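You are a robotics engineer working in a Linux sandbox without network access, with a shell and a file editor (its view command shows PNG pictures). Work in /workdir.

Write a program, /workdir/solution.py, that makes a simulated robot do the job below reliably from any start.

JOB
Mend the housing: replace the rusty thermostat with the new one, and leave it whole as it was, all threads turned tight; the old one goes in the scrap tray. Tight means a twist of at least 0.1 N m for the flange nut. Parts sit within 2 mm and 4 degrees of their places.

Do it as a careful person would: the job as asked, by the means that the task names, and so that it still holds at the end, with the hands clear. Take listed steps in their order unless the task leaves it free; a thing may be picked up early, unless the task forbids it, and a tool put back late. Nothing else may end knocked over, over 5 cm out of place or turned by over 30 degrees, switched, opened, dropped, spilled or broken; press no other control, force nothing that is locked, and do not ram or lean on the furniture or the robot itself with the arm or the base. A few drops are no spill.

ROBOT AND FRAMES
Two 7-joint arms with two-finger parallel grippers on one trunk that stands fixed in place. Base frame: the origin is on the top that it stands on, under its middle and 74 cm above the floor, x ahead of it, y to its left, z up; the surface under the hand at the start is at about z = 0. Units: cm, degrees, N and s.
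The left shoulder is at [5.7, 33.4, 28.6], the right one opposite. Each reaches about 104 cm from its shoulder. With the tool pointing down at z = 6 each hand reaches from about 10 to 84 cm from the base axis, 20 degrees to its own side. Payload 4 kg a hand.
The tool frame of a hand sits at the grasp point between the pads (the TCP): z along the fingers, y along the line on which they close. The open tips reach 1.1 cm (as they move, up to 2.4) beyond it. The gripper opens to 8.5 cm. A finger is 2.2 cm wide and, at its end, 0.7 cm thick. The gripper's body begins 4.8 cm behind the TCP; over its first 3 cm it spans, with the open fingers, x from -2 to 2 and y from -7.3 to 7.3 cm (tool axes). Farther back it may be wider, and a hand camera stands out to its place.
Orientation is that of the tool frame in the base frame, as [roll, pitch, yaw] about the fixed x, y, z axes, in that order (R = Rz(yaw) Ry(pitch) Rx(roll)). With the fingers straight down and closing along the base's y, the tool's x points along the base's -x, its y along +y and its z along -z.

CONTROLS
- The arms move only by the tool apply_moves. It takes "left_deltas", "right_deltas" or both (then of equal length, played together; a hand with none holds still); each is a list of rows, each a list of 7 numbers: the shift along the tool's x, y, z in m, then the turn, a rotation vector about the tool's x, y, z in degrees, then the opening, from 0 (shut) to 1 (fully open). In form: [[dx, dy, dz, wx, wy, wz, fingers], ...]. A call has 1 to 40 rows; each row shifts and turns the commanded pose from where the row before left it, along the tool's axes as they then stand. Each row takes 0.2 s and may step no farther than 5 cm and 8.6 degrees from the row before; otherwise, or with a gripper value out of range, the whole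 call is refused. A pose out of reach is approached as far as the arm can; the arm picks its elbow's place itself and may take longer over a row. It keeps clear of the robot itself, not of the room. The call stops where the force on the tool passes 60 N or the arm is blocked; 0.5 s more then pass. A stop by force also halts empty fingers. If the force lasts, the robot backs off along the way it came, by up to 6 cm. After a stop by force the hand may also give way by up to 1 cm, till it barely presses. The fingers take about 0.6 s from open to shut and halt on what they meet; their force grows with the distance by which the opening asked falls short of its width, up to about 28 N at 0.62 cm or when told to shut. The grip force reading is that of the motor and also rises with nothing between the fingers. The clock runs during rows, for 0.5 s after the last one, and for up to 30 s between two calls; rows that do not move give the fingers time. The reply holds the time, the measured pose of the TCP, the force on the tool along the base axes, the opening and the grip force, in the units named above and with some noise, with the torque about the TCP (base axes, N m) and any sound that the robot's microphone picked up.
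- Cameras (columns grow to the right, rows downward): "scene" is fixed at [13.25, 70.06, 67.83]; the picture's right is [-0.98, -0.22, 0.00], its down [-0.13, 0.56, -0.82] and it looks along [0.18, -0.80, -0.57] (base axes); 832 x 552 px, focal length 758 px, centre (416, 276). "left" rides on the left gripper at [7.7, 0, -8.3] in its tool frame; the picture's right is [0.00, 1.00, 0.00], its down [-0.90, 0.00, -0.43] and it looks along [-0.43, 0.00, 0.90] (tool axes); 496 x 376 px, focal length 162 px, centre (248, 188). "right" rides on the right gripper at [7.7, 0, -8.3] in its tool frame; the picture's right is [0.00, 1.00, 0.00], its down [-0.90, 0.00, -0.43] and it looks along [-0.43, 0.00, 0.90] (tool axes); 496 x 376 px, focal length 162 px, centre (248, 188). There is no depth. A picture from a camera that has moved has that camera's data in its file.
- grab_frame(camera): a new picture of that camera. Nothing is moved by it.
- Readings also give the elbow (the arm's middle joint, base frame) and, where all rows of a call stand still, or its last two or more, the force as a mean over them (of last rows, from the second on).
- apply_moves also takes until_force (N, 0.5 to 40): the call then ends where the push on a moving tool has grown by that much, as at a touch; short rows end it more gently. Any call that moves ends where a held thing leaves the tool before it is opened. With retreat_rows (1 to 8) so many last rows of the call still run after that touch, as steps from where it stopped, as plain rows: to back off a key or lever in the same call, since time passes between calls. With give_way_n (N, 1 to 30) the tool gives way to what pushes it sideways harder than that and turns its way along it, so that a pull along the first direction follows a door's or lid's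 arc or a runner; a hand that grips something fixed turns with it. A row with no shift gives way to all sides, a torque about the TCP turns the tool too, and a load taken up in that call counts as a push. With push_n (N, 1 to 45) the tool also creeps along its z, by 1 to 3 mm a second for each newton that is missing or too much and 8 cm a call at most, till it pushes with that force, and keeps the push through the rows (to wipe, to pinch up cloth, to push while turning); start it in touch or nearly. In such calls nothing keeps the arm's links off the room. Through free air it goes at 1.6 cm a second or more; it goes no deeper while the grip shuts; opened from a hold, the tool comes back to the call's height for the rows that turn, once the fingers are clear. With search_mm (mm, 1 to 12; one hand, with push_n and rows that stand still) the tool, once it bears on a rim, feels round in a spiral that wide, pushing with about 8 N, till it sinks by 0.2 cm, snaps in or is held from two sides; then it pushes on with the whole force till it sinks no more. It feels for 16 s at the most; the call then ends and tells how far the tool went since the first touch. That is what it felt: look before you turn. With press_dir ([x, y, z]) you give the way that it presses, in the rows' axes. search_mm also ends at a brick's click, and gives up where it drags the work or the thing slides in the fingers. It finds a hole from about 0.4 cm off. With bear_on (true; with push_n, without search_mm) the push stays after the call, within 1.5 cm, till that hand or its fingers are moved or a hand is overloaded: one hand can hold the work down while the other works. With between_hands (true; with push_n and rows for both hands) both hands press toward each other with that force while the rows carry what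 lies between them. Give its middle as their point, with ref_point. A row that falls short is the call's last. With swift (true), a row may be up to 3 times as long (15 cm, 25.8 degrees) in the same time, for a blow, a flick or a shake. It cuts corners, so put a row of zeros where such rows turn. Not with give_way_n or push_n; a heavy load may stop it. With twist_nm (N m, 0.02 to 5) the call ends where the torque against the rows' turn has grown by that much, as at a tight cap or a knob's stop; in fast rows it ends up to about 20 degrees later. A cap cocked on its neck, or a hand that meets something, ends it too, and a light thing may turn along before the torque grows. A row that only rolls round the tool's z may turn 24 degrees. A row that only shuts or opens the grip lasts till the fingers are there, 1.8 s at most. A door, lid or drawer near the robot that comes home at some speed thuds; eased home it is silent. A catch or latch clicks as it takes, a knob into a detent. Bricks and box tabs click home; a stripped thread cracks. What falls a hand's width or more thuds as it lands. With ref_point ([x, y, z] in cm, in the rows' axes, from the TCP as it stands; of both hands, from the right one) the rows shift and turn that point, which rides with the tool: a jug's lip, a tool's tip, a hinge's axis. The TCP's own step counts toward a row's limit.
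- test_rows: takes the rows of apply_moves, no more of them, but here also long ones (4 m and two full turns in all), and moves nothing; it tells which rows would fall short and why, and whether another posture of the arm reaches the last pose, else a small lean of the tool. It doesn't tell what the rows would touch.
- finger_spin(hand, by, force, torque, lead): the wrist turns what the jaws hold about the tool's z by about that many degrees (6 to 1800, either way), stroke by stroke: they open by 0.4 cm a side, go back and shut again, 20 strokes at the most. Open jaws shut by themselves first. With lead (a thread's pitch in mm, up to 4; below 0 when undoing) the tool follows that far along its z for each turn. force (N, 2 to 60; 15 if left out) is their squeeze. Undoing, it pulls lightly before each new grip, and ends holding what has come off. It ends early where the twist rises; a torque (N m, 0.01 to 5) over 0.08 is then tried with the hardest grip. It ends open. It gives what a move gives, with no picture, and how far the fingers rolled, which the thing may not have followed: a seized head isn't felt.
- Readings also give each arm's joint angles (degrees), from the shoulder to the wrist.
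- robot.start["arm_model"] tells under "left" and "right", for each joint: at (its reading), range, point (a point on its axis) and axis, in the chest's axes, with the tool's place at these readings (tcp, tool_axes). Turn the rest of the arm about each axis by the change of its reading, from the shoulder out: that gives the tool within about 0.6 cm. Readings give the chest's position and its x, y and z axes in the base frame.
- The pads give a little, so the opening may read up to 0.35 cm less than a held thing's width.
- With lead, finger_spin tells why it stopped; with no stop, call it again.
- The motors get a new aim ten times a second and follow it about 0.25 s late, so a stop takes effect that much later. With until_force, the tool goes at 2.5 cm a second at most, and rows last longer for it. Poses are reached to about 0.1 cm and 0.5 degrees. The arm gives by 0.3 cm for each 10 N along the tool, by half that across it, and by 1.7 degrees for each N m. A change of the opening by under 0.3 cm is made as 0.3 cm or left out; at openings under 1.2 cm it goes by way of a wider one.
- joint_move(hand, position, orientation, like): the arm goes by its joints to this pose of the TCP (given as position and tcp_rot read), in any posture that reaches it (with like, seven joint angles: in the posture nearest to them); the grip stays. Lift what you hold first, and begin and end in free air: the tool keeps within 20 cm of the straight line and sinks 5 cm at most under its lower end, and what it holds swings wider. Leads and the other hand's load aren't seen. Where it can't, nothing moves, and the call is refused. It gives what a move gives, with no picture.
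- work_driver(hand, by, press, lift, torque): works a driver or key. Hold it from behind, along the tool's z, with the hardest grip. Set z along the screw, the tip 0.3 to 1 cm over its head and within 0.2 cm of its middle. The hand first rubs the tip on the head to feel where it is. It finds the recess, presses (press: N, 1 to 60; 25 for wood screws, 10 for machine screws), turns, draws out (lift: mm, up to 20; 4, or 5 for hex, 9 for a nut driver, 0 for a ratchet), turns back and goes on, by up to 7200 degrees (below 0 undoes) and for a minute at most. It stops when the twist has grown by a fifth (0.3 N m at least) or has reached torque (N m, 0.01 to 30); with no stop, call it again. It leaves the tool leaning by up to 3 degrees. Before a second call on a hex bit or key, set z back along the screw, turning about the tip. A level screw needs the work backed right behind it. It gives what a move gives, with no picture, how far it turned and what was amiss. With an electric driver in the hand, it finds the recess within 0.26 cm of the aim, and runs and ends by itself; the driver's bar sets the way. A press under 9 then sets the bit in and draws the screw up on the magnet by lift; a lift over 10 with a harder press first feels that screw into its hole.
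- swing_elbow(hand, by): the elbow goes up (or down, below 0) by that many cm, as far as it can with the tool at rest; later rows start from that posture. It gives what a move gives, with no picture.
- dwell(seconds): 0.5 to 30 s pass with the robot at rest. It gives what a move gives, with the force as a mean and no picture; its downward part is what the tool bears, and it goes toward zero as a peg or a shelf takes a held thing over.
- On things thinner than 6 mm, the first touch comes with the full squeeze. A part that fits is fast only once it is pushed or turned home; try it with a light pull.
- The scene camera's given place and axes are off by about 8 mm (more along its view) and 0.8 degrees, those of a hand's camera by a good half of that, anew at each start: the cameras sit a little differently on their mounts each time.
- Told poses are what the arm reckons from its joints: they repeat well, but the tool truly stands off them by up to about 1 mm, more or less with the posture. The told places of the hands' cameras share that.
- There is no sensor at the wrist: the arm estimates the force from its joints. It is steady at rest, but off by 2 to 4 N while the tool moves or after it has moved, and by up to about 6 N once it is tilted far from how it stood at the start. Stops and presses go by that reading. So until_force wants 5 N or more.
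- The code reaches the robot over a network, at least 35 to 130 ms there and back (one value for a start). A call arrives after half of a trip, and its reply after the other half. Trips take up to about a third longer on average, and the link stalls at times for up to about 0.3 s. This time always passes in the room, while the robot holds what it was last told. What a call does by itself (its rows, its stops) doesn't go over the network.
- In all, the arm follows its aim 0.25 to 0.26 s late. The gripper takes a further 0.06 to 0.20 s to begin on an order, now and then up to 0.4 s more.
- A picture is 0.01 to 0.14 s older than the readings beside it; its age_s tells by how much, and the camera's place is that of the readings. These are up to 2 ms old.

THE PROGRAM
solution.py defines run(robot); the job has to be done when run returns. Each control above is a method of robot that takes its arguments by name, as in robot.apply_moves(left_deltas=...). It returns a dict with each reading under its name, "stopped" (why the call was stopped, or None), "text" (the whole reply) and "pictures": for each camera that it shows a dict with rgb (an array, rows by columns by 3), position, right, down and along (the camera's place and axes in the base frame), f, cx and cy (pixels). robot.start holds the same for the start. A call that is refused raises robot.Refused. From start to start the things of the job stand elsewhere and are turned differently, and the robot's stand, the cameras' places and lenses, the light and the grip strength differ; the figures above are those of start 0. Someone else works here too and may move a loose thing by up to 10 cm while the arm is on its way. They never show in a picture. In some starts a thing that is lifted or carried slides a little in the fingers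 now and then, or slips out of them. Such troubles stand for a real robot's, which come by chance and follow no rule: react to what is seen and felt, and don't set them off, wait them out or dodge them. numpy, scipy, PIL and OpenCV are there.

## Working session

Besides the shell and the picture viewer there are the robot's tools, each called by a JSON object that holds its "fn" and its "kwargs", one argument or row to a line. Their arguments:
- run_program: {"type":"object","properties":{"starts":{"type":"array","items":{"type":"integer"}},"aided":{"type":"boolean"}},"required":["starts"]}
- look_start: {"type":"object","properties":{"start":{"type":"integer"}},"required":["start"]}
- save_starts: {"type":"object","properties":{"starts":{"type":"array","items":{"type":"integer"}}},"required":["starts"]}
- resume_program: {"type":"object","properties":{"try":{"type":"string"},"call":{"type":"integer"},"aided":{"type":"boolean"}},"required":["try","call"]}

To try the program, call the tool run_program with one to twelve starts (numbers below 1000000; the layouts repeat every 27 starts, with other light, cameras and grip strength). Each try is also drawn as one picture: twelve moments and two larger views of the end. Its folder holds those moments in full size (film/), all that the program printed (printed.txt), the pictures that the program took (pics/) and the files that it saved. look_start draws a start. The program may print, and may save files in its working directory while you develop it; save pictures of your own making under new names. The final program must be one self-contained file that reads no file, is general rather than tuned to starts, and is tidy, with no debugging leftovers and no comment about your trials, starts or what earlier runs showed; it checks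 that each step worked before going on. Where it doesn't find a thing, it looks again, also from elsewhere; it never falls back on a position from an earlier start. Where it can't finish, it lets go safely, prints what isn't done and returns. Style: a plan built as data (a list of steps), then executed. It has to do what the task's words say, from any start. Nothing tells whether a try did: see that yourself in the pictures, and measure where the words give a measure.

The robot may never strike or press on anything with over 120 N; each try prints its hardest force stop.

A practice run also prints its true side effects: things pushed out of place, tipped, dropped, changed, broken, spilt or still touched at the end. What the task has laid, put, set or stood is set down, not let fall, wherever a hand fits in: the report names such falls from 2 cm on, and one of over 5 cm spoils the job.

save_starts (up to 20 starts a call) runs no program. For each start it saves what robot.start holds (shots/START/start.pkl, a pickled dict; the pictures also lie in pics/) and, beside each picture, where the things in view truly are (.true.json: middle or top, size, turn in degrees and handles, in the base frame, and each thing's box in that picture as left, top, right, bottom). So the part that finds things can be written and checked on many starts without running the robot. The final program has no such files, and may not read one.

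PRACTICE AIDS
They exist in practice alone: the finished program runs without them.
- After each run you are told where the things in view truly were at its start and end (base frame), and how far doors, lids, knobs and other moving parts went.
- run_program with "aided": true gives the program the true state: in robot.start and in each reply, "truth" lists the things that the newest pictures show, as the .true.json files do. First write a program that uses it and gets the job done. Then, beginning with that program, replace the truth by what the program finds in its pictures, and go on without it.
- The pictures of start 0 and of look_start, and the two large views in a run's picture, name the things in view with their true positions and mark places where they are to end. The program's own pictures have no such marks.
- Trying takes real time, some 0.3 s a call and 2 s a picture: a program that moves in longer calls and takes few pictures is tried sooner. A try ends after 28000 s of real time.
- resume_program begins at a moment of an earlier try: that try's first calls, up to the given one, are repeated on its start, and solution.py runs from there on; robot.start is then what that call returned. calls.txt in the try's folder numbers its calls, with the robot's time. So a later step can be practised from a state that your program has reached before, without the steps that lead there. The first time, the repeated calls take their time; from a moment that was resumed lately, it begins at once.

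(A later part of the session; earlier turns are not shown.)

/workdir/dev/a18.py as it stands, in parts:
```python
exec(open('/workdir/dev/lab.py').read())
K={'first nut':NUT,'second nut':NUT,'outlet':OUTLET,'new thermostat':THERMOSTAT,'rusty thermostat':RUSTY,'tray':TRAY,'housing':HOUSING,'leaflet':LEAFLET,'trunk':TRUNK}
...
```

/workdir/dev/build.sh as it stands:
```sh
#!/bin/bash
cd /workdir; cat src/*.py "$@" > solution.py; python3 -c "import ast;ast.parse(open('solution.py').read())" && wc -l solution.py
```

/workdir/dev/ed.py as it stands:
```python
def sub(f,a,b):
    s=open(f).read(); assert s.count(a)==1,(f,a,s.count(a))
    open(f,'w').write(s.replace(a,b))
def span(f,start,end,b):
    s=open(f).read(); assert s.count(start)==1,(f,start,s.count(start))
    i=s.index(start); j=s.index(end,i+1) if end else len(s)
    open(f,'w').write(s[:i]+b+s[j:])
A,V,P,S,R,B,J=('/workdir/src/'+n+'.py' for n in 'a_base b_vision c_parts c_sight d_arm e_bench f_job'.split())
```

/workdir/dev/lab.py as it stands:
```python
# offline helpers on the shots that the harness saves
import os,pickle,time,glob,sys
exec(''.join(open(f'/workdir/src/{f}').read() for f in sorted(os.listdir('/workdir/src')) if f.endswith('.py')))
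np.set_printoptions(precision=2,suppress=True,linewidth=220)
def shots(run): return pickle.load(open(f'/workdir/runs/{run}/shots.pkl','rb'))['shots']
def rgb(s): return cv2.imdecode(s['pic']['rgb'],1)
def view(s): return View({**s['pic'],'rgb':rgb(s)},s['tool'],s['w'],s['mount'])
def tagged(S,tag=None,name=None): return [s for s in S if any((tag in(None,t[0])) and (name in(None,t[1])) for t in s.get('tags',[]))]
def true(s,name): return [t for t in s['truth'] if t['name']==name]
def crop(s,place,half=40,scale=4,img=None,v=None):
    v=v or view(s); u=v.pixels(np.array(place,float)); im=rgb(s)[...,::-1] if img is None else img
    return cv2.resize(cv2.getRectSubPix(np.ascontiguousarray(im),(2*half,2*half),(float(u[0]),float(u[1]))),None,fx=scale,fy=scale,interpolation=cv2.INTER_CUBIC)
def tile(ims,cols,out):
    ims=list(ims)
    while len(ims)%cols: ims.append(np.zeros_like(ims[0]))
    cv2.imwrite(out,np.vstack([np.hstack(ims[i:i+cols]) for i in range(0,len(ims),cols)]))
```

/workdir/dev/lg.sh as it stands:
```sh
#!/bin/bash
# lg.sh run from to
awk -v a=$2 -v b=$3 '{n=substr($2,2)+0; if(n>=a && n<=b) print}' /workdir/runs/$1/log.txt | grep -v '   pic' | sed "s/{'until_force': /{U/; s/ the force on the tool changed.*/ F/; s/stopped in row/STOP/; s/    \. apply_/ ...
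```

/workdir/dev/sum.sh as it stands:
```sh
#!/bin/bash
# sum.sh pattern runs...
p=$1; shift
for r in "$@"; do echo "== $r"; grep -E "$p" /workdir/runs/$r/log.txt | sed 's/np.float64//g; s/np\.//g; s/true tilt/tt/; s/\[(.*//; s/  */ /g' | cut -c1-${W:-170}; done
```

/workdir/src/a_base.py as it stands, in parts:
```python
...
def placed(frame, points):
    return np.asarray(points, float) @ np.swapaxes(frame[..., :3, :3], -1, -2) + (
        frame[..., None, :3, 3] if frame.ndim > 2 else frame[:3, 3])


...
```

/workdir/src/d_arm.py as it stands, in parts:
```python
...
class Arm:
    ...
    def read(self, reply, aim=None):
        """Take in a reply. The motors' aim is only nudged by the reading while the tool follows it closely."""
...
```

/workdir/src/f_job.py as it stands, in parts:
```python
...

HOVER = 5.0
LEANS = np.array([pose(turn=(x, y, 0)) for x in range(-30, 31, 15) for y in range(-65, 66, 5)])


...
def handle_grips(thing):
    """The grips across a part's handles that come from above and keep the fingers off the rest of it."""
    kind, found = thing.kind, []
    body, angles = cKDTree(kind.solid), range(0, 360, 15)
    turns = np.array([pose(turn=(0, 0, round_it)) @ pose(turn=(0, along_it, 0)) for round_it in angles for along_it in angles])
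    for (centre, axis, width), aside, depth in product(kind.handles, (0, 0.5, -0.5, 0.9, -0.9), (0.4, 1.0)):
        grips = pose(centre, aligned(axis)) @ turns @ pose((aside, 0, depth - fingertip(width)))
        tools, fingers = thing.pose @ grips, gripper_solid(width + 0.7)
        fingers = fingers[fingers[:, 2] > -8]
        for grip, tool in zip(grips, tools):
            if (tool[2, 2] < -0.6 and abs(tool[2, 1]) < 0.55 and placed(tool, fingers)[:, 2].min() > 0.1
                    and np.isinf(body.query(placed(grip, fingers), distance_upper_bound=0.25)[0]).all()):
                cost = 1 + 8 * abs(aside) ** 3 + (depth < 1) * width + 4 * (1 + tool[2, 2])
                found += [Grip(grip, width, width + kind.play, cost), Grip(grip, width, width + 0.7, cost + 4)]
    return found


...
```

```bash
cd /workdir && for r in runs/0{14,18,19,2[0-7]}_start*; do if [ -f $r/log.txt ] && ! grep -q DROPPED $r/log.txt; then n=$(grep -c 'slipped out' $r/log.txt); if [ $n -gt 0 ]; then echo "== $r $(grep -m1 'CALIBRATED r' $r/log.txt | sed 's/.* at //' | cut -c1-16)"; grep -B1 'TROUBLE.*slipped out' $r/log.txt | sed 's/np.float64//g; s/  */ /g' | cut -c1-110; grep -A60 'TROUBLE.*slipped out' $r/log.txt | grep -m1 -E 'EXAMINED' | sed 's/  */ /g' | cut -c1-100; fi; fi; done 2>/dev/null | head -120
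```

```text
== runs/018_start28 [31. 11.] yaw 0.
 608.5 #150 . apply_ r 1 {} [23.18 22.8 7.03] [-179. -0. 38.] w 0.0 F [ 0.7 0.9 13.6] Tz 0.07 j [ 4 -32] 
 608.5 #150 TROUBLE the new thermostat slipped out [('new thermostat', [22.9, 22.7, 2.3], 0), ('water outlet',
== runs/018_start34 [30.89 11.02] ya
 513.7 #80 SLIDE second nut [-0.18 -0.02 2.93] 1 -> [-0.95 -0.73 4.01] 0 at [42.7 7.6 0. ] w 0.0
 513.7 #80 TROUBLE the second nut slipped out [('new thermostat', [30.4, 31.2, 2.3], 0), ('water outlet', [29.
== runs/018_start36 [36.05 15.99] ya
 572.5 #129 SLIDE rusty thermostat [-0.02 0.05 6.8 ] 1 -> [0.1 0.21 7.42] 0 at [17.1 -2. 0.4] w 0.0
 572.5 #129 TROUBLE the rusty thermostat slipped out [('new thermostat', [27.9, 15.4, 2.3], 0), ('water outlet
== runs/020_start27 [36.01  5.94] ya
 549.5 #98 SLIDE second nut [-0.13 -0.01 2.87] 1 -> [-0.83 0.64 3.88] 0 at [47.4 1.2 0. ] w 0.0
 549.5 #98 TROUBLE the second nut slipped out [('new thermostat', [21.8, 13.7, 2.3], 0), ('water outlet', [34.
 574.5 #117 EXAMINED second nut est [47.37 1.17 0.01] -56 tilt 0 ERR [-0.03 -0.03 0.01] 25.0 true ti
== runs/020_start29 [26.05  1.05] ya
 662.2 #169 SLIDE outlet [-0.16 0.07 6.71] 0 -> [ 5.38 2.6 13.67] 0 at [38.45 -7.75 0. ] w 0.0
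 662.2 #169 TROUBLE the outlet slipped out [('new thermostat', [26.0, 1.1, 7.0], 0), ('water outlet', [37.3, -
 680.3 #183 EXAMINED outlet est [38.52 -7.69 -0.06] -17 tilt 0 ERR [ 0.07 0.06 -0.06] -0.1 true tilt
== runs/025_start51 [30.98  0.95] ya
 533.7 #97 . apply_ r 40 {} [40.85 -5.1 4.26] [-180. -0. 21.] w 0.0 F [ 0.2 0.5 -1.7] Tz -0.09 j [ -5 -23] sto
 533.7 #97 TROUBLE the second nut slipped out []
--
 618.1 #157 . apply_ r 10 {} [15.81 5.42 8.02] [180. 0. 30.] w 0.0 F [-0.6 -0.1 -2.3] Tz -0.03 j [ -9 -53] sto
 618.1 #157 TROUBLE the outlet slipped out []
 560.0 #116 EXAMINED second nut est [39.77 -4.82 0. ] -122 tilt 0 score 0.71 {'views': 4}
== runs/025_start60 [36.01  0.99] ya
 312.2 #78 . apply_ r 40 {} [38.68 12.98 7.22] [-180. -0. 69.] w 0.0 F [ 2.4 -0.7 0.6] Tz -0.09 j [-13 6] stop
 312.2 #78 TROUBLE the first nut slipped out []
--
 657.6 #186 . apply_ r 2 {} [27.92 16.97 7.01] [-179. -1. 28.] w 0.0 F [ 2.4 0.2 17.4] Tz 0.02 j [ -6 -42] 
 657.6 #186 TROUBLE the new thermostat slipped out []
 334.8 #95 EXAMINED first nut est [38.41 12.27 0. ] -2 tilt 0 score 1.09 {'views': 4}
== runs/025_start62 [35.98 11.08] ya
 598.3 #125 . apply_ l 1 {} [24.12 -1.97 4.15] [180. 0. 180.] w 0.0 F [ 1.9 -3. 0.8] Tz 0.13 j [-16 99] stoppe
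 598.3 #125 TROUBLE the second nut slipped out []
 624.7 #143 EXAMINED second nut est [24.55 -1.85 0. ] 84 tilt 0 score 0.92 {'views': 4}
== runs/026_start66 [36.04 10.98] ya
 326.8 #78 . apply_ r 36 {} [26.94 25.25 4.1 ] [180. 0. -8.] w 0.0 F [-0.3 0.7 0.5] Tz 0.02 j [ 10 -72] stoppe
 326.8 #78 TROUBLE the first nut slipped out []
--
 564.0 #107 . apply_ r 40 {} [32.31 -4.49 4.11] [-180. 0. -45.] w 0.0 F [-1.1 0.7 0.3] Tz 0.05 j [ 18 -71] sto
 564.0 #107 TROUBLE the second nut slipped out []
--
 703.2 #204 . apply_ r 10 {} [33.41 18.97 13.67] [-180. 0. 63.] w 0.0 F [-2. 2.5 -1.6] Tz -0.13 j [2 3] stoppe
 703.2 #204 TROUBLE the first nut slipped out []
 353.5 #96 EXAMINED first nut est [27.77 24.53 0. ] 179 tilt 0 score 0.83 {'views': 4}
== runs/026_start70 [36.01 16.01] ya
 316.6 #77 . apply_ l 40 {} [39.97 36.85 4.05] [180. 0. -84.] w 0.0 F [-0.4 0.3 0.2] Tz 0.03 j [ 6 100] stoppe
 316.6 #77 TROUBLE the first nut slipped out []
 343.8 #97 EXAMINED first nut est [40. 35.58 0. ] -153 tilt 0 score 1.07 {'views': 4}
== runs/026_start71 [35.9   6.07] ya
 536.9 #99 . apply_ r 40 {} [45.77 -8.63 4.52] [-180. 0. -14.] w 0.0 F [0.3 0. 0.2] Tz 0.0 j [ 6 -40] stopped 
 536.9 #99 TROUBLE the second nut slipped out []
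 562.1 #118 EXAMINED second nut est [45.39 -8.29 0. ] 80 tilt 0 score 0.55 {'views': 4}
== runs/027_start76 [35.99  1.01] ya
 612.2 #151 . apply_ l 8 {} [31.61 1.34 14.41] [180. -0. -77.] w 0.0 F [ 0.6 0.8 -2.3] Tz 0.04 j [-20 15] stop
 612.2 #151 TROUBLE the new thermostat slipped out []
 631.0 #165 EXAMINED new thermostat est [37.79 -0.75 3.94] 18 tilt 72 score 0.24 {'views': 4}
```

```bash
cd /workdir && cat > /tmp/e10.py <<'EOF'
exec(open('/workdir/dev/ed.py').read())
sub(J,'cost = 1 + 8 * abs(aside) ** 3 + (depth < 1) * width + 4 * (1 + tool[2, 2])','cost = 1 + ASIDES[abs(aside)] + (depth < 1) * width + 4 * (1 + tool[2, 2])')
sub(J,'HOVER = 5.0\n','HOVER = 5.0\nASIDES = {0: 0, 0.5: 1, 0.9: 30}  # the cost of holding a part so far off the middle of the pads\n')
EOF
python3 /tmp/e10.py && mkdir -p dev/old/src_034 && cp src/*.py dev/old/src_034/ && python3 dev/dry.py | tail -8 && dev/build.sh dev/harness.py
```

```text
outlet tilt 132 yaw 200 160 grips 0.3    chose {'starts': 232, 'cost': np.float64(28.331765044354015), 'grip': (3.1, np.float64(143.37621862214473), np.float64(18.550955877785675))}
       0.7
outlet tilt 0 yaw 0 1448 grips 0.6    chose {'starts': 1904, 'cost': np.float64(1.5182299329586275), 'grip': (3.1, np.float64(180.0), np.float64(0.0))}
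       1.9
outlet tilt 0 yaw 90 1448 grips 0.6    chose {'starts': 2452, 'cost': np.float64(1.584152939941117), 'grip': (3.1, np.float64(180.0), np.float64(0.0))}
       1.9
outlet tilt 0 yaw 200 1448 grips 0.6    chose {'starts': 2004, 'cost': np.float64(1.6004184634833538), 'grip': (3.1, np.float64(180.0), np.float64(0.0))}
       1.9
1695 solution.py
```

{"fn": "run_program", "kwargs": {
  "starts": [120,121,122,123,124,125,126,127,128,129,130,131]
}}

```text
start 120: the program ran to its end; ended at 1321 s after 340 calls; force stops 0; side effects: none; picture: runs/034_start120/film.png
truly, at the start (base frame, cm): new thermostat middle [24.2, 10.9, 2.3], turned -38.0 degrees; water outlet middle [34.8, 11.0, 11.5], turned -90.0 degrees; flange nut middle [36.0, 15.8, 10.5], turned -90.0 degrees; flange nut middle [36.0, 6.2, 10.5], turned -90.0 degrees; scrap tray top [39.7, -16.0, 0.4], turned -58.0 degrees; scrap tray middle [39.7, -16.0, 1.5], turned -58.0 degrees; leaflet middle [63.3, 5.2, 13.3], turned -86.0 degrees
truly, at the end (base frame, cm): water outlet middle [34.8, 11.0, 11.5], turned -90.0 degrees; flange nut middle [36.0, 15.8, 10.5], turned -52.0 degrees; flange nut middle [36.0, 6.2, 10.5], turned -33.0 degrees; rusty thermostat middle [39.7, -15.0, 2.7], turned -118.0 degrees; scrap tray top [39.7, -16.0, 0.4], turned -58.0 degrees; scrap tray middle [39.7, -16.0, 1.5], turned -58.0 degrees; rust loosener can middle [75.2, -31.0, 11.0], turned -95.0 degrees; thread seal bottle middle [74.0, -43.5, 8.7], turned -81.0 degrees
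To put the outlet back: the outlet isn't where it was.
To put the outlet back: the outlet slipped out.
end 1320.8 s, 340 calls, 86 pictures, cpu 37

start 121: the program ran to its end; ended at 1124 s after 238 calls; force stops 0; side effects: none; picture: runs/034_start121/film.png
truly, at the start (base frame, cm): new thermostat middle [11.6, 13.3, 2.3], turned -141.0 degrees; water outlet middle [34.8, 6.0, 11.5], turned -90.0 degrees; flange nut middle [36.0, 10.8, 10.5], turned -90.0 degrees; flange nut middle [36.0, 1.2, 10.5], turned -90.0 degrees; scrap tray top [21.3, -10.7, 0.4], turned -103.0 degrees; scrap tray middle [21.3, -10.7, 1.5], turned -103.0 degrees
truly, at the end (base frame, cm): new thermostat middle [36.0, 6.1, 7.0], turned -90.0 degrees; water outlet middle [34.8, 6.0, 11.5], turned -90.0 degrees; flange nut middle [36.0, 10.8, 10.5], turned -22.0 degrees; flange nut middle [36.0, 1.2, 10.5], turned -45.0 degrees; rusty thermostat middle [21.9, -10.2, 2.7], turned -88.0 degrees; scrap tray top [21.3, -10.7, 0.4], turned -103.0 degrees; rust loosener can middle [75.2, -36.0, 11.0], turned -95.0 degrees; thread seal bottle middle [74.0, -48.5, 8.7], turned -81.0 degrees
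end 1124.3 s, 238 calls, 54 pictures, cpu 10

start 122: the program ran to its end; ended at 1293 s after 310 calls; force stops 0; side effects: none; picture: runs/034_start122/film.png
truly, at the start (base frame, cm): new thermostat middle [26.1, 28.1, 2.3], turned 94.0 degrees; water outlet middle [34.8, 16.0, 11.5], turned -90.0 degrees; flange nut middle [36.0, 20.8, 10.5], turned -90.0 degrees; flange nut middle [36.0, 11.2, 10.5], turned -90.0 degrees; scrap tray top [30.7, -6.1, 0.4], turned -69.0 degrees; leaflet middle [54.3, 6.9, 13.3], turned -98.0 degrees; scrap tray middle [30.7, -6.1, 1.5], turned -69.0 degrees
truly, at the end (base frame, cm): water outlet middle [34.9, 16.0, 11.5], turned -90.0 degrees; flange nut middle [36.0, 20.8, 10.5], turned -6.0 degrees; flange nut middle [36.0, 11.2, 10.5], turned -10.0 degrees; rusty thermostat middle [31.0, -5.4, 2.7], turned -113.0 degrees; scrap tray top [30.7, -6.1, 0.4], turned -69.0 degrees; scrap tray middle [30.7, -6.1, 1.5], turned -69.0 degrees; rust loosener can middle [75.2, -26.0, 11.0], turned -95.0 degrees
To seat the new thermostat: the fingers didn't close on the new thermostat.
end 1292.6 s, 310 calls, 68 pictures, cpu 18

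start 123: the program ran to its end; ended at 1224 s after 335 calls; force stops 0; side effects: none; picture: runs/034_start123/film.png
truly, at the start (base frame, cm): new thermostat middle [31.9, 33.1, 2.3], turned 15.0 degrees; water outlet middle [34.8, 16.0, 11.5], turned -90.0 degrees; flange nut middle [36.0, 20.8, 10.5], turned -90.0 degrees; flange nut middle [36.0, 11.2, 10.5], turned -90.0 degrees; scrap tray top [38.6, -9.6, 0.4], turned -62.0 degrees; scrap tray middle [38.6, -9.6, 1.5], turned -62.0 degrees; leaflet middle [63.6, 5.3, 13.3], turned -91.0 degrees
truly, at the end (base frame, cm): water outlet middle [34.8, 15.9, 11.5], turned -90.0 degrees; flange nut middle [36.0, 20.8, 10.5], turned 8.0 degrees; flange nut middle [36.0, 11.2, 10.5], turned -10.0 degrees; rusty thermostat middle [38.9, -8.8, 2.7], turned -107.0 degrees; scrap tray top [38.6, -9.6, 0.4], turned -62.0 degrees; scrap tray middle [38.6, -9.6, 1.5], turned -62.0 degrees; rust loosener can middle [75.2, -26.0, 11.0], turned -95.0 degrees
To seat the new thermostat: the new thermostat doesn't go in.
To screw the first nut on: the fingers didn't close on the first nut.
end 1224.4 s, 335 calls, 78 pictures, cpu 14

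start 124: the program ran to its end; ended at 1128 s after 247 calls; force stops 0; side effects: none; picture: runs/034_start124/film.png
truly, at the start (base frame, cm): new thermostat middle [39.9, 27.7, 2.3], turned -159.0 degrees; water outlet middle [34.8, 16.0, 11.5], turned -90.0 degrees; flange nut middle [36.0, 20.8, 10.5], turned -90.0 degrees; flange nut middle [36.0, 11.2, 10.5], turned -90.0 degrees; scrap tray top [39.4, -6.7, 0.4], turned -90.0 degrees; scrap tray middle [39.4, -6.7, 1.5], turned -90.0 degrees; leaflet middle [60.4, 27.3, 13.3], turned -83.0 degrees
truly, at the end (base frame, cm): water outlet middle [34.8, 16.1, 11.5], turned -90.0 degrees; flange nut middle [36.0, 20.8, 10.5], turned -51.0 degrees; flange nut middle [36.0, 11.2, 10.5], turned 9.0 degrees; rusty thermostat middle [39.2, -6.3, 2.7], turned -106.0 degrees; scrap tray top [39.4, -6.7, 0.4], turned -90.0 degrees; scrap tray middle [39.4, -6.7, 1.5], turned -90.0 degrees; rust loosener can middle [75.2, -26.0, 11.0], turned -95.0 degrees
end 1128.1 s, 247 calls, 57 pictures, cpu 11

start 125: the program ran to its end; ended at 1102 s after 236 calls; force stops 0; side effects: none; picture: runs/034_start125/film.png
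truly, at the start (base frame, cm): new thermostat middle [20.8, 2.7, 2.3], turned -99.0 degrees; water outlet middle [34.8, 6.0, 11.5], turned -90.0 degrees; flange nut middle [36.0, 10.8, 10.5], turned -90.0 degrees; flange nut middle [36.0, 1.2, 10.5], turned -90.0 degrees; scrap tray top [34.0, -14.6, 0.4], turned -117.0 degrees; scrap tray middle [34.0, -14.6, 1.5], turned -117.0 degrees; leaflet middle [57.4, 16.0, 13.3], turned -91.0 degrees
truly, at the end (base frame, cm): new thermostat middle [36.0, 6.1, 7.0], turned -90.0 degrees; water outlet middle [34.8, 6.1, 11.5], turned -90.0 degrees; flange nut middle [36.0, 10.8, 10.5], turned 7.0 degrees; flange nut middle [36.0, 1.2, 10.5], turned -38.0 degrees; rusty thermostat middle [34.2, -14.1, 2.7], turned -115.0 degrees; scrap tray top [34.0, -14.6, 0.4], turned -117.0 degrees; rust loosener can middle [75.2, -36.0, 11.0], turned -95.0 degrees; scrap tray middle [34.0, -14.6, 1.5], turned -117.0 degrees
end 1101.8 s, 236 calls, 54 pictures, cpu 10

start 126: the program ran to its end; ended at 1213 s after 293 calls; force stops 0; side effects: none; picture: runs/034_start126/film.png
truly, at the start (base frame, cm): new thermostat middle [28.4, 41.7, 2.3], turned -122.0 degrees; water outlet middle [29.8, 16.0, 11.5], turned -90.0 degrees; flange nut middle [31.0, 20.8, 10.5], turned -90.0 degrees; flange nut middle [31.0, 11.2, 10.5], turned -90.0 degrees; scrap tray top [11.4, 18.7, 0.4], turned 81.0 degrees; leaflet middle [53.9, 28.7, 13.3], turned -106.0 degrees
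truly, at the end (base frame, cm): water outlet middle [29.8, 15.9, 11.5], turned -90.0 degrees; flange nut middle [31.0, 20.8, 10.5], turned 99.0 degrees; flange nut middle [31.0, 11.2, 10.5], turned -8.0 degrees; rusty thermostat middle [11.4, 18.6, 2.7], turned -44.0 degrees; scrap tray top [11.4, 18.7, 0.4], turned 81.0 degrees
To put the rusty thermostat in the tray: the right hand has no free way.
end 1213.4 s, 293 calls, 66 pictures, cpu 17

start 127: the program ran to its end; ended at 1141 s after 252 calls; force stops 0; side effects: none; picture: runs/034_start127/film.png
truly, at the start (base frame, cm): new thermostat middle [39.3, 20.1, 2.3], turned -49.0 degrees; water outlet middle [29.8, 6.0, 11.5], turned -90.0 degrees; flange nut middle [31.0, 10.8, 10.5], turned -90.0 degrees; flange nut middle [31.0, 1.2, 10.5], turned -90.0 degrees; scrap tray top [21.7, -13.2, 0.4], turned -57.0 degrees; leaflet middle [60.2, 0.0, 13.3], turned -81.0 degrees; scrap tray middle [21.7, -13.2, 1.5], turned -57.0 degrees
truly, at the end (base frame, cm): water outlet middle [29.8, 6.0, 11.5], turned -90.0 degrees; flange nut middle [31.0, 10.8, 10.5], turned -22.0 degrees; flange nut middle [31.0, 1.2, 10.5], turned -10.0 degrees; rusty thermostat middle [22.0, -12.7, 2.7], turned -116.0 degrees; scrap tray top [21.7, -13.2, 0.4], turned -57.0 degrees; rust loosener can middle [70.2, -36.0, 11.0], turned -95.0 degrees; thread seal bottle middle [69.0, -48.5, 8.7], turned -81.0 degrees
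To seat the new thermostat: the new thermostat isn't where it was.
end 1141.3 s, 252 calls, 61 pictures, cpu 13

start 128: the program ran to its end; ended at 1136 s after 243 calls; force stops 0; side effects: none; picture: runs/034_start128/film.png
truly, at the start (base frame, cm): new thermostat middle [15.7, 14.8, 2.3], turned -160.0 degrees; water outlet middle [34.8, 1.0, 11.5], turned -90.0 degrees; flange nut middle [36.0, 5.8, 10.5], turned -90.0 degrees; flange nut middle [36.0, -3.8, 10.5], turned -90.0 degrees; scrap tray top [40.6, -18.2, 0.4], turned -60.0 degrees; scrap tray middle [40.6, -18.2, 1.5], turned -60.0 degrees; leaflet middle [64.8, -0.7, 13.3], turned -82.0 degrees
truly, at the end (base frame, cm): new thermostat middle [36.0, 0.9, 7.0], turned -90.0 degrees; water outlet middle [34.8, 1.1, 11.5], turned -90.0 degrees; flange nut middle [36.0, 5.8, 10.5], turned -56.0 degrees; flange nut middle [36.0, -3.8, 10.5], turned -12.0 degrees; rusty thermostat middle [40.6, -17.8, 2.7], turned -120.0 degrees; scrap tray top [40.6, -18.2, 0.4], turned -60.0 degrees
end 1136.3 s, 243 calls, 58 pictures, cpu 12

start 129: the program ran to its end; ended at 1140 s after 248 calls; force stops 0; side effects: none; picture: runs/034_start129/film.png
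truly, at the start (base frame, cm): new thermostat middle [33.9, 37.2, 2.3], turned 30.0 degrees; water outlet middle [34.8, 16.0, 11.5], turned -90.0 degrees; flange nut middle [36.0, 20.8, 10.5], turned -90.0 degrees; flange nut middle [36.0, 11.2, 10.5], turned -90.0 degrees; scrap tray top [27.4, -0.8, 0.4], turned -101.0 degrees; leaflet middle [63.4, 7.3, 13.3], turned -87.0 degrees; scrap tray middle [27.4, -0.8, 1.5], turned -101.0 degrees
truly, at the end (base frame, cm): water outlet middle [34.8, 16.1, 11.5], turned -90.0 degrees; flange nut middle [36.0, 20.8, 10.4], turned -32.0 degrees; flange nut middle [36.0, 11.2, 10.5], turned -18.0 degrees; rusty thermostat middle [27.4, -0.3, 2.7], turned -86.0 degrees; scrap tray top [27.4, -0.8, 0.4], turned -101.0 degrees
end 1140.3 s, 248 calls, 54 pictures, cpu 10

start 130: the program ran to its end; ended at 1126 s after 247 calls; force stops 0; side effects: none; picture: runs/034_start130/film.png
truly, at the start (base frame, cm): new thermostat middle [24.1, 3.0, 2.3], turned -51.0 degrees; water outlet middle [34.8, 1.0, 11.5], turned -90.0 degrees; flange nut middle [36.0, 5.8, 10.5], turned -90.0 degrees; flange nut middle [36.0, -3.8, 10.5], turned -90.0 degrees; scrap tray top [20.6, -14.1, 0.4], turned -54.0 degrees; leaflet middle [59.9, -12.1, 13.3], turned -98.0 degrees; scrap tray middle [20.6, -14.1, 1.5], turned -54.0 degrees
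truly, at the end (base frame, cm): new thermostat middle [36.1, 1.0, 7.0], turned -90.0 degrees; water outlet middle [34.8, 1.1, 11.5], turned -90.0 degrees; flange nut middle [36.0, 5.8, 10.5], turned -47.0 degrees; flange nut middle [36.0, -3.8, 10.5], turned -35.0 degrees; rusty thermostat middle [21.1, -13.8, 2.7], turned -113.0 degrees; scrap tray top [20.6, -14.1, 0.4], turned -54.0 degrees
end 1126.0 s, 247 calls, 54 pictures, cpu 10

start 131: the program ran to its end; ended at 1138 s after 244 calls; force stops 0; side effects: none; picture: runs/034_start131/film.png
truly, at the start (base frame, cm): new thermostat middle [20.6, 5.3, 2.3], turned 137.0 degrees; water outlet middle [34.8, 1.0, 11.5], turned -90.0 degrees; flange nut middle [36.0, 5.8, 10.5], turned -90.0 degrees; flange nut middle [36.0, -3.8, 10.5], turned -90.0 degrees; scrap tray top [39.1, -25.4, 0.4], turned -126.0 degrees; scrap tray middle [39.1, -25.4, 1.5], turned -126.0 degrees; rust loosener can middle [75.2, -41.0, 11.0], turned -95.0 degrees; leaflet middle [62.0, 13.2, 13.3], turned -105.0 degrees
truly, at the end (base frame, cm): new thermostat middle [36.1, 1.0, 7.0], turned 90.0 degrees; water outlet middle [34.8, 1.0, 11.5], turned -90.0 degrees; flange nut middle [36.0, 5.8, 10.5], turned -52.0 degrees; flange nut middle [36.0, -3.8, 10.5], turned 20.0 degrees; rusty thermostat middle [39.2, -24.9, 2.7], turned -126.0 degrees; scrap tray top [39.1, -25.4, 0.4], turned -126.0 degrees; scrap tray middle [39.1, -25.4, 1.5], turned -126.0 degrees
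end 1137.8 s, 244 calls, 55 pictures, cpu 10
```

```bash
cd /workdir; W=150 dev/sum.sh 'TROUBLE|CHECKED.*(thermostat)|LOWERED.*new th|EXAMINED|CLOSED.*new th|HOLD.*new th' 034_start120 034_start122 034_start123 034_start126 034_start127
```

```text
== 034_start120
 111.2 #70 EXAMINED new thermostat est [24.14 10.98 0. ] -104 tilt 0 score 0.73 {'views': 4}
 611.5 #143 CLOSED r new thermostat est [24.16 10.97 0. ] -38 tilt 0 w 1.2 
 614.7 #146 HOLD r new thermostat est [36.04 11.02 8.67] -90 tilt 0 w 1.2 score 0.47 
 621.7 #150 LOWERED r new thermostat est [36.01 11.02 4.7 ] -90 tilt 0 w 1.2 
 630.1 #156 CHECKED new thermostat est [36.01 11.02 4.7 ] 90 tilt 0 score 0.85 
 633.6 #158 TROUBLE the outlet isn't where it was []
 653.5 #172 EXAMINED outlet est [25.67 3.28 0. ] -6 tilt 0 score 0.88 {'views': 4}
 671.0 #179 TROUBLE the outlet slipped out []
 684.9 #188 TROUBLE the left hand has no free way []
 700.2 #198 EXAMINED outlet est [18.89 -7.14 4.86] 138 tilt 136 score 0.94 {'views': 4}
 737.5 #218 TROUBLE the left hand has no free way []
 751.0 #227 EXAMINED outlet est [17.86 -3.11 3.47] -167 tilt 114 score 0.79 {'views': 4}
 789.9 #248 TROUBLE the left hand has no free way []
 802.8 #257 EXAMINED outlet est [20.4 -7.51 0. ] -152 tilt 0 score 0.88 {'views': 4}
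== 034_start122
 107.8 #68 EXAMINED new thermostat est [26.12 28.16 0. ] 151 tilt 0 score 0.80 {'views': 4}
 637.4 #149 CLOSED r new thermostat est [26.11 28.18 0. ] 97 tilt 0 w 0.0 
 637.4 #149 TROUBLE the fingers didn't close on the new thermostat []
 667.7 #165 TROUBLE the right hand has no free way []
 667.7 #165 TROUBLE the right hand has no free way []
 671.1 #167 TROUBLE the right hand has no free way []
 671.1 #167 TROUBLE the right hand has no free way []
 676.0 #169 TROUBLE the right hand didn't arrive: out of reach []
 679.0 #170 EXAMINED new thermostat est [16.83 30.36 0. ] -122 tilt 0 score 0.86 {'views': 2}
 691.9 #176 CLOSED r new thermostat est [16.9 30.38 0. ] -90 tilt 0 w 5.35 
 698.8 #182 LOWERED r new thermostat est [18.99 27.03 0. ] -90 tilt 0 w 5.35 
 734.3 #200 TROUBLE the right hand has no free way []
 734.3 #200 TROUBLE the right hand has no free way []
 740.0 #204 TROUBLE the right hand has no free way []
 743.3 #206 EXAMINED new thermostat est [19.03 27.06 0. ] 145 tilt 0 score 0.91 {'views': 4}
 753.1 #211 CLOSED r new thermostat est [19.02 27. 0. ] 91 tilt 0 w 1.19 
 757.2 #214 HOLD r new thermostat est [36.03 16. 9.02] 90 tilt 0 w 1.19 score 0.40 
 764.2 #218 LOWERED r new thermostat est [35.99 16.03 4.7 ] 90 tilt 0 w 1.19 
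 773.4 #224 CHECKED new thermostat est [35.99 16.03 4.7 ] 90 tilt 0 score 0.81 
== 034_start123
 100.4 #69 EXAMINED new thermostat est [31.91 33.07 0. ] 16 tilt 0 score 0.96 {'views': 4}
 606.6 #142 CLOSED l new thermostat est [31.99 33.13 0. ] 20 tilt 0 w 1.2 
 612.2 #146 HOLD l new thermostat est [36.01 15.98 9.71] -90 tilt 0 w 1.2 score 0.35 
 616.1 #148 LOWERED l new thermostat est [36.02 16.02 4.7 ] -90 tilt 0 w 1.2 
 617.0 #150 HOLD l new thermostat est [36.04 16.05 6.36] -90 tilt 0 w 1.2 score 0.40 
 619.1 #152 LOWERED l new thermostat est [36.14 16.02 4.7 ] -90 tilt 0 w 1.2 
 620.1 #154 HOLD l new thermostat est [36.09 16.06 6.43] -90 tilt 0 w 1.2 score 0.36 
 622.4 #156 LOWERED l new thermostat est [36.02 16.14 4.7 ] -90 tilt 0 w 1.2 
 623.3 #158 HOLD l new thermostat est [36.06 16.08 6.38] -90 tilt 0 w 1.2 score 0.39 
 625.5 #160 LOWERED l new thermostat est [35.9 16.02 4.7 ] -90 tilt 0 w 1.2 
 626.5 #162 HOLD l new thermostat est [35.93 16.09 6.3 ] -90 tilt 0 w 1.2 score 0.39 
 628.9 #164 LOWERED l new thermostat est [36.02 15.9 4.7 ] -90 tilt 0 w 1.2 
 629.9 #166 HOLD l new thermostat est [36. 15.99 6.36] -90 tilt 1 w 1.2 score 0.41 
 632.1 #168 LOWERED l new thermostat est [36.26 16.02 4.7 ] -90 tilt 0 w 1.2 
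 633.0 #170 HOLD l new thermostat est [36.15 15.98 6.42] -90 tilt 1 w 1.2 score 0.38 
 635.2 #172 LOWERED l new thermostat est [36.19 16.19 4.7 ] -90 tilt 0 w 1.2 
 636.2 #174 HOLD l new thermostat est [36.14 16.1 6.08] -90 tilt 0 w 1.2 score 0.44 
 638.2 #176 LOWERED l new thermostat est [36.02 16.26 4.7 ] -90 tilt 0 w 1.2 
 639.2 #178 HOLD l new thermostat est [36.12 16.08 7.12] -90 tilt 1 w 1.2 score 0.34 
 641.8 #180 LOWERED l new thermostat est [35.85 16.19 4.7 ] -90 tilt 0 w 1.2 
 642.8 #182 HOLD l new thermostat est [35.83 16.08 6.06] -90 tilt 0 w 1.2 score 0.33 
 646.1 #185 LOWERED l new thermostat est [35.78 16.02 4.7 ] -90 tilt 0 w 1.2 
 647.0 #187 HOLD l new thermostat est [35.79 16.04 6.08] -89 tilt 0 w 1.2 score 0.35 
 651.1 #190 LOWERED l new thermostat est [35.85 15.85 4.7 ] -90 tilt 0 w 1.2 
 652.0 #192 HOLD l new thermostat est [35.82 15.95 6. ] -90 tilt 0 w 1.2 score 0.39 
 655.5 #195 LOWERED l new thermostat est [36.02 15.78 4.7 ] -90 tilt 0 w 1.2 
 656.5 #197 HOLD l new thermostat est [35.98 15.77 6.02] -89 tilt 0 w 1.2 score 0.34 
 659.8 #200 LOWERED l new thermostat est [36.19 15.85 4.7 ] -90 tilt 0 w 1.2 
 660.8 #202 HOLD l new thermostat est [36.21 15.91 6.25] -90 tilt 0 w 1.2 score 0.39 
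 660.8 #202 TROUBLE the new thermostat doesn't go in []
 665.5 #205 HOLD l new thermostat est [39.06 38.12 1.12] -60 tilt 0 w 1.2 score 0.60 
 667.7 #207 LOWERED l new thermostat est [39.02 38.02 0. ] -60 tilt 0 w 1.2 
 676.2 #215 CLOSED l new thermostat est [39.09 38.28 0. ] -62 tilt 0 w 1.2 
 681.3 #219 HOLD l new thermostat est [36.08 16.07 9. ] -89 tilt 0 w 1.2 score 0.36 
 688.0 #223 LOWERED l new thermostat est [36.02 16.02 4.7 ] -90 tilt 0 w 1.2 
 695.5 #230 CHECKED new thermostat est [36.02 16.02 4.7 ] 90 tilt 0 score 0.88 
 735.2 #257 TROUBLE the fingers didn't close on the first nut []
 759.0 #274 EXAMINED first nut est [51.34 24.77 0. ] 6 tilt 0 score 0.91 {'views': 4}
== 034_start126
 103.6 #67 EXAMINED new thermostat est [28.4 41.67 0. ] -169 tilt 0 score 0.89 {'views': 4}
 602.4 #130 TROUBLE the right hand has no free way []
 648.2 #162 CLOSED r new thermostat est [28.45 41.68 0. ] -121 tilt 0 w 5.36 
 656.2 #169 LOWERED r new thermostat est [32.99 43.95 0. ] -120 tilt 0 w 5.36 
 688.1 #190 EXAMINED new thermostat est [33.09 44.04 0. ] -100 tilt 0 score 0.89 {'views': 4}
 697.0 #195 CLOSED l new thermostat est [33.15 44.07 0. ] -122 tilt 0 w 1.2 
 702.7 #198 HOLD l new thermostat est [30.93 15.93 8.57] 90 tilt 0 w 1.2 score 0.38 
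 709.4 #202 LOWERED l new thermostat est [30.99 15.95 4.7 ] 90 tilt 0 w 1.2 
 716.7 #209 CHECKED new thermostat est [30.99 15.95 4.7 ] 90 tilt 0 score 0.92 
== 034_start127
 95.2 #65 EXAMINED new thermostat est [39.33 20.09 0. ] -73 tilt 0 score 0.99 {'views': 4}
 600.5 #136 TROUBLE the new thermostat isn't where it was []
 621.8 #151 EXAMINED new thermostat est [42.73 15.93 0. ] 78 tilt 0 score 1.08 {'views': 4}
 632.7 #157 CLOSED l new thermostat est [42.79 15.91 0. ] 136 tilt 0 w 1.21 
 636.3 #160 HOLD l new thermostat est [31.07 5.93 8.7 ] 90 tilt 0 w 1.21 score 0.48 
 643.0 #164 LOWERED l new thermostat est [31.04 5.96 4.7 ] 90 tilt 0 w 1.21 
 651.0 #171 CHECKED new thermostat est [31.04 5.96 4.7 ] 90 tilt 0 score 0.87 
```

```bash
cd /workdir && cat > dev/seen.py <<'EOF'
# the hand camera's pictures of the seated thermostat, and of the end, for some runs
exec(open('/workdir/dev/lab.py').read())
ims=[]
for r in sys.argv[2:]:
    S=shots(r)
    s=tagged(S,'checked','new thermostat')[-1]
    h=s['things']['housing'][0]
    im=crop(s,placed(h,(0,0,7.5)),50,2); cv2.putText(im,r[-3:],(3,16),0,0.6,(255,255,255),2); ims.append(im)
tile(ims,6,sys.argv[1])
EOF
python3 dev/seen.py dev/out/seen34.png $(cd runs; ls -d 034_*)
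```

```text
(no output)
```

View /workdir/dev/out/seen34.png

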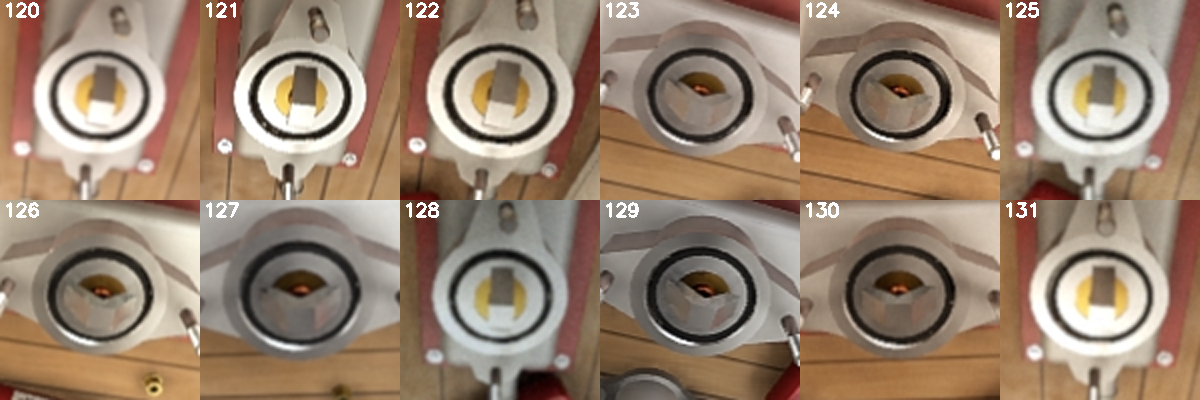

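```bash
cd /workdir && dev/lg.sh 034_start123 138 226 150 | grep -v -E 'HOLD|LOWERED' | cut -c1-135
```

```text
 601.5 #138 l 3 {U12.0} [32.19 33.09 10.6 ] [180. 0. 16.] w 3.0 F [ 2.4 -2.2 1.8] Tz 0.26 j [24 0] 
 601.5 #139 HOVER l new thermostat est [31.99 33.13 0. ] 20 tilt 0 w 3.0 score 0.75 
 602.5 #140 l 1 {} [32.16 33.19 10.61] [180. 0. 20.] w 3.0 F [ 1.3 -2.6 1.3] Tz 0.29 j [26 -3] 
 605.2 #141 l 11 {U6.0} [32.08 33.14 5.63] [180. 0. 20.] w 3.0 F [ 1.5 -2.4 2.4] Tz 0.05 j [16 6] 
 606.6 #142 l 2 {} [32.08 33.14 5.65] [180. 0. 20.] w 1.2 F [ 1.5 -2.1 2.5] Tz 0.05 j [16 6] 
 606.6 #142 CLOSED l new thermostat est [31.99 33.13 0. ] 20 tilt 0 w 1.2 
 607.6 #143 l 2 {} [32.18 33.18 6.99] [180. 0. 20.] w 1.2 F [ 1.9 -2.1 0. ] Tz -0.02 j [19 3] 
 611.2 #144 l 15 {} [36.03 15.91 15.13] [180. -0. -90.] w 1.2 F [ 2.5 -1.8 -0.1] Tz 0.16 j [-3 59] 
 612.2 #145 l 2 {U12.0} [36.07 15.95 14.41] [180. -0. -90.] w 1.2 F [ 1.3 -1. 0.7] Tz 0.13 j [-3 59] 
 613.1 #147 l 1 {} [36.08 15.94 14.44] [180. -0. -90.] w 1.2 F [ 1.3 -0.9 0.9] Tz 0.13 j [-3 59] 
 616.1 #148 l 11 {U6.0} [35.99 15.88 10.55] [180. -0. -90.] w 1.2 F [ 0.4 -4.7 1.3] Tz -0.06 j [-3 59] STOP 11 (left hand): F
 617.0 #149 l 2 {} [36.11 15.99 11.26] [180. 0. -90.] w 1.2 F [ 2. -2.9 0. ] Tz 0.03 j [-3 58] 
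 617.9 #151 l 1 {} [36.18 15.98 11.19] [180. 0. -90.] w 1.2 F [ 0. -3.1 0.2] Tz 0.02 j [-3 58] 
 619.1 #152 l 2 {U6.0} [36.26 15.92 10.75] [180. -0. -90.] w 1.2 F [ 0.4 -4.7 1.7] Tz -0.16 j [-3 59] STOP 2 (left hand): F
 620.1 #153 l 2 {} [36.17 16.02 11.24] [180. 0. -90.] w 1.2 F [ 0.4 -4.8 -2.2] Tz -0.08 j [-4 59] 
 621.0 #155 l 1 {} [36.11 16.03 11.29] [-180. 0. -90.] w 1.2 F [ 1. -8.2 -0.9] Tz -0.13 j [-3 58] 
 622.4 #156 l 3 {U6.0} [36.12 16.05 10.76] [-180. -0. -90.] w 1.2 F [ 1.3 -5.4 2.6] Tz -0.15 j [-4 58] STOP 3 (left hand): F
 623.3 #157 l 2 {} [36.11 16.07 11.27] [-180. -0. -90.] w 1.2 F [ 0.1 -5.2 -1.5] Tz -0.03 j [-4 59] 
 624.2 #159 l 1 {} [35.99 16.04 11.33] [-180. 0. -90.] w 1.2 F [ 2.2 -6.8 -0.6] Tz 0.16 j [-3 58] 
 625.5 #160 l 3 {U6.0} [35.97 16.03 10.7 ] [-180. 0. -90.] w 1.2 F [ 3.6 -4.5 1.7] Tz 0.14 j [-3 57] STOP 3 (left hand): F
 626.5 #161 l 2 {} [35.96 16.04 11.2 ] [-180. 0. -90.] w 1.2 F [ 2.9 -7.4 -1.7] Tz 0.05 j [-4 58] 
 627.4 #163 l 1 {} [36.01 15.98 11.29] [180. 0. -90.] w 1.2 F [ 1.4 -2. 0.3] Tz 0.09 j [-4 58] 
 628.9 #164 l 3 {U6.0} [36.08 15.83 10.6 ] [180. 0. -90.] w 1.2 F [ 1. -3.3 2.8] Tz 0.12 j [-4 57] STOP 3 (left hand): F
 629.9 #165 l 2 {} [36.09 15.92 11.19] [180. 0. -90.] w 1.2 F [ 1.8 -0.9 1.4] Tz -0.02 j [-4 58] 
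 630.8 #167 l 1 {} [36.25 16.02 11.19] [180. -1. -90.] w 1.2 F [-0.1 -4.3 -1.5] Tz -0.05 j [-4 59] 
 632.1 #168 l 3 {U6.0} [36.3 15.94 10.75] [180. -1. -90.] w 1.2 F [-0.5 -4.1 2.1] Tz 0.09 j [-4 59] STOP 3 (left hand): F
 633.0 #169 l 2 {} [36.24 15.99 11.26] [180. -1. -90.] w 1.2 F [ 0.7 -4.5 -2. ] Tz 0.21 j [-4 59] 
 634.0 #171 l 1 {} [36.16 15.99 11.28] [-180. 0. -90.] w 1.2 F [-1.9 -7.9 0.1] Tz 0.04 j [-4 58] 
 635.2 #172 l 3 {U6.0} [36.1 16.03 10.89] [-180. -0. -90.] w 1.2 F [-0.5 -3.2 -1.7] Tz 0.0 j [-4 58] STOP 3 (left hand): F
 636.2 #173 l 2 {} [36.18 16.07 11.45] [-180. -0. -90.] w 1.2 F [-1.3 -8.2 -3.6] Tz 0.04 j [-4 58] 
 637.1 #175 l 1 {} [36.19 16.09 11.46] [-180. -0. -90.] w 1.2 F [-1.6 -9.8 -2.4] Tz -0.03 j [-4 58] 
 638.2 #176 l 2 {U6.0} [36.17 16.09 11.4 ] [-180. -0. -90.] w 1.2 F [-0.1 -2. 1.3] Tz 0.0 j [-4 58] STOP 2 (left hand): F
 639.2 #177 l 2 {} [36.14 16.08 11.98] [-180. -0. -90.] w 1.2 F [ 1.6 -1.7 0.8] Tz -0.1 j [-4 58] 
 640.0 #179 l 1 {} [35.93 16.06 11.93] [-180. 0. -90.] w 1.2 F [ 3.3 -5.1 0. ] Tz -0.03 j [-4 58] 
 641.8 #180 l 5 {U6.0} [35.9 16.05 10.74] [-180. 0. -90.] w 1.2 F [ 2.5 -5.2 1.6] Tz -0.06 j [-4 57] STOP 5 (left hand): F
 642.8 #181 l 2 {} [35.86 16.06 11.32] [-180. -0. -90.] w 1.2 F [ 2.1 -5.8 -0.4] Tz 0.17 j [-5 58] 
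 643.7 #183 l 1 {} [35.89 16.04 11.3 ] [180. 0. -89.] w 1.2 F [ 4. -2.8 -0.1] Tz 0.14 j [-4 57] 
 644.6 #184 l 2 {U6.0} [35.87 16.01 10.81] [180. 0. -90.] w 1.2 F [ 4.1 -1.4 1.8] Tz 0.03 j [-4 57] 
 646.1 #185 l 9 {U6.0} [35.85 15.96 10.67] [180. 0. -90.] w 1.2 F [ 1.4 -1.7 3.3] Tz -0.02 j [-4 57] STOP 5 (left hand): F
 647.0 #186 l 2 {} [35.85 16. 11.3 ] [180. 0. -90.] w 1.2 F [ 2.8 -3.4 0.2] Tz -0.18 j [-5 57] 
 647.9 #188 l 1 {} [35.87 15.92 11.27] [180. 0. -90.] w 1.2 F [ 2. -3.7 1.4] Tz -0.1 j [-5 57] 
 648.9 #189 l 2 {U6.0} [35.88 15.91 10.72] [180. 0. -90.] w 1.2 F [ 1.3 -2. 1.2] Tz -0.01 j [-5 57] 
 651.1 #190 l 9 {U6.0} [35.91 15.82 10.33] [-180. 0. -90.] w 1.2 F [ 1. -2. 2.6] Tz 0.14 j [-5 57] STOP 8 (left hand): F
 652.0 #191 l 2 {} [35.86 15.91 10.92] [-180. 0. -90.] w 1.2 F [ 2. -1.9 0.1] Tz 0.06 j [-5 57] 
 652.9 #193 l 1 {} [36.04 15.74 10.88] [-180. 0. -90.] w 1.2 F [ 1.1 -1.6 0.2] Tz 0.02 j [-5 56] 
 653.9 #194 l 2 {U6.0} [36.03 15.77 10.39] [180. 0. -90.] w 1.2 F [ 2.1 -1.8 0.2] Tz 0.13 j [-5 56] 
 655.5 #195 l 8 {U6.0} [36.04 15.74 10.3 ] [-180. 0. -90.] w 1.2 F [ 3.7 -1.3 1.8] Tz 0.2 j [-4 56] STOP 6 (left hand): F
 656.5 #196 l 2 {} [36.02 15.73 10.91] [-180. 0. -90.] w 1.2 F [ 2.4 -1.2 -1.6] Tz -0.1 j [-5 56] 
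 657.4 #198 l 1 {} [36.21 15.78 10.87] [-180. 0. -90.] w 1.2 F [ 0.4 -1.7 1. ] Tz 0.12 j [-5 57] 
 658.3 #199 l 2 {U6.0} [36.15 15.74 10.58] [-180. 0. -90.] w 1.2 F [-1.1 -3. 6.1] Tz 0.04 j [-5 57] 
 659.8 #200 l 9 {U6.0} [36.1 15.76 10.51] [180. 0. -90.] w 1.2 F [-0.2 -1.7 3. ] Tz 0.04 j [-5 57] STOP 5 (left hand): F
 660.8 #201 l 2 {} [36.26 15.87 11.09] [180. 0. -90.] w 1.2 F [-0.2 -2.2 0.8] Tz 0.05 j [-5 57] 
 660.8 #202 TROUBLE the new thermostat doesn't go in []
 662.3 #203 l 4 {} [36.19 15.83 14.36] [-180. 0. -90.] w 1.2 F [ 1.6 -1.5 -0.5] Tz 0.21 j [-6 58] 
 665.5 #204 l 13 {} [39.12 38.07 6.1 ] [180. 0. -60.] w 1.2 F [ 2.4 -3.1 0.8] Tz -0.01 j [ 2 70] 
 666.4 #206 l 1 {} [39.13 38.02 6.08] [180. 0. -60.] w 1.2 F [ 2.8 -2.9 1.6] Tz 0.03 j [ 2 71] 
 667.7 #207 l 2 {U6.0} [39.01 38. 5.61] [180. 0. -60.] w 1.2 F [ 1.9 -0.7 1.2] Tz 0.15 j [ 2 70] STOP 2 (left hand): F
 669.0 #208 l 2 {} [39.08 38. 5.61] [180. 0. -60.] w 3.0 F [ 0.1 -0.5 0.3] Tz 0.06 j [ 2 70] 
 670.2 #209 l 3 {} [39.02 38. 10.62] [180. 0. -60.] w 3.0 F [ 2.4 -0.6 0.3] Tz -0.1 j [ 2 70] 
 670.2 #210 LET GO l new thermostat est [39.08 38.28 0. ] -60 tilt 0 w 3.0 score 0.81 
 670.2 #210 CHOSE new thermostat est [39.08 38.28 0. ] -60 tilt 0 {'starts': 4, 'cost': np.float64(2.049226866681294), 'grip': (1.2, np
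 670.2 #210 CHOSE new thermostat est [39.08 38.28 0. ] -60 tilt 0 {'starts': 4, 'cost': np.float64(7.199087906428717), 'grip': (1.2, np
 671.2 #211 l 1 {} [39.17 38.25 10.61] [180. -0. -60.] w 3.0 F [ 0.5 -3.1 0.7] Tz -0.11 j [ 2 72] 
 671.2 #212 HOVER l new thermostat est [39.09 38.28 0. ] -62 tilt 0 w 3.0 score 0.79 
 672.1 #213 l 1 {} [39.16 38.26 10.61] [180. 0. -62.] w 3.0 F [ 2.3 -2.2 1. ] Tz 0.07 j [ 1 72] 
 674.9 #214 l 11 {U6.0} [39.2 38.19 5.57] [180. 0. -62.] w 3.0 F [ 1.7 -1.5 2.1] Tz 0.14 j [ 1 72] 
 676.2 #215 l 2 {} [39.18 38.19 5.55] [180. 0. -62.] w 1.2 F [ 2. -1.3 2.1] Tz 0.16 j [ 1 72] 
 676.2 #215 CLOSED l new thermostat est [39.09 38.28 0. ] -62 tilt 0 w 1.2 
 677.2 #216 l 2 {} [39.16 38.23 6.87] [180. 0. -62.] w 1.2 F [ 0.9 -2.7 -0.7] Tz 0.1 j [ 1 72] 
 680.4 #217 l 13 {} [36.09 15.93 15.11] [-180. -0. -90.] w 1.2 F [ 0.6 -1.8 2. ] Tz -0.12 j [-8 56] 
 681.3 #218 l 2 {U12.0} [36.14 16.03 14.39] [180. 0. -90.] w 1.2 F [ 2.4 -2.7 2. ] Tz 0.01 j [-8 56] 
 682.2 #220 l 1 {} [36.06 15.99 14.36] [180. 0. -90.] w 1.2 F [ 3.1 -2.5 0.5] Tz 0.15 j [-8 56] 
 684.5 #221 l 9 {U6.0} [36.1 16.05 10.84] [180. 0. -90.] w 1.2 F [ 1.7 -0.9 1.5] Tz 0.11 j [-7 56] 
 686.7 #222 l 8 {U6.0} [36.05 15.98 10.21] [180. -0. -90.] w 1.2 F [-0.8 -2.3 5.5] Tz 0.11 j [-7 56] 
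 688.0 #223 l 9 {U6.0} [36.06 15.97 10.21] [180. -0. -90.] w 1.2 F [ 2.6 -2.5 1.5] Tz 0.05 j [-7 56] STOP 4 (left hand): F
 689.4 #224 l 2 {} [36.06 15.97 10.21] [180. -0. -90.] w 3.0 F [ 3. -2.7 1. ] Tz 0.05 j [-7 55] 
 690.5 #225 l 3 {} [36.05 16.05 15.28] [180. -0. -90.] w 3.0 F [ 1.6 -2.9 1.7] Tz -0.1 j [-9 57] 
 691.7 #226 l 3 {} [36.15 15.98 14.58] [-180. -0. -74.] w 8.52 F [ 0.6 -2.3 -0.2] Tz 0.03 j [-5 42] 
```

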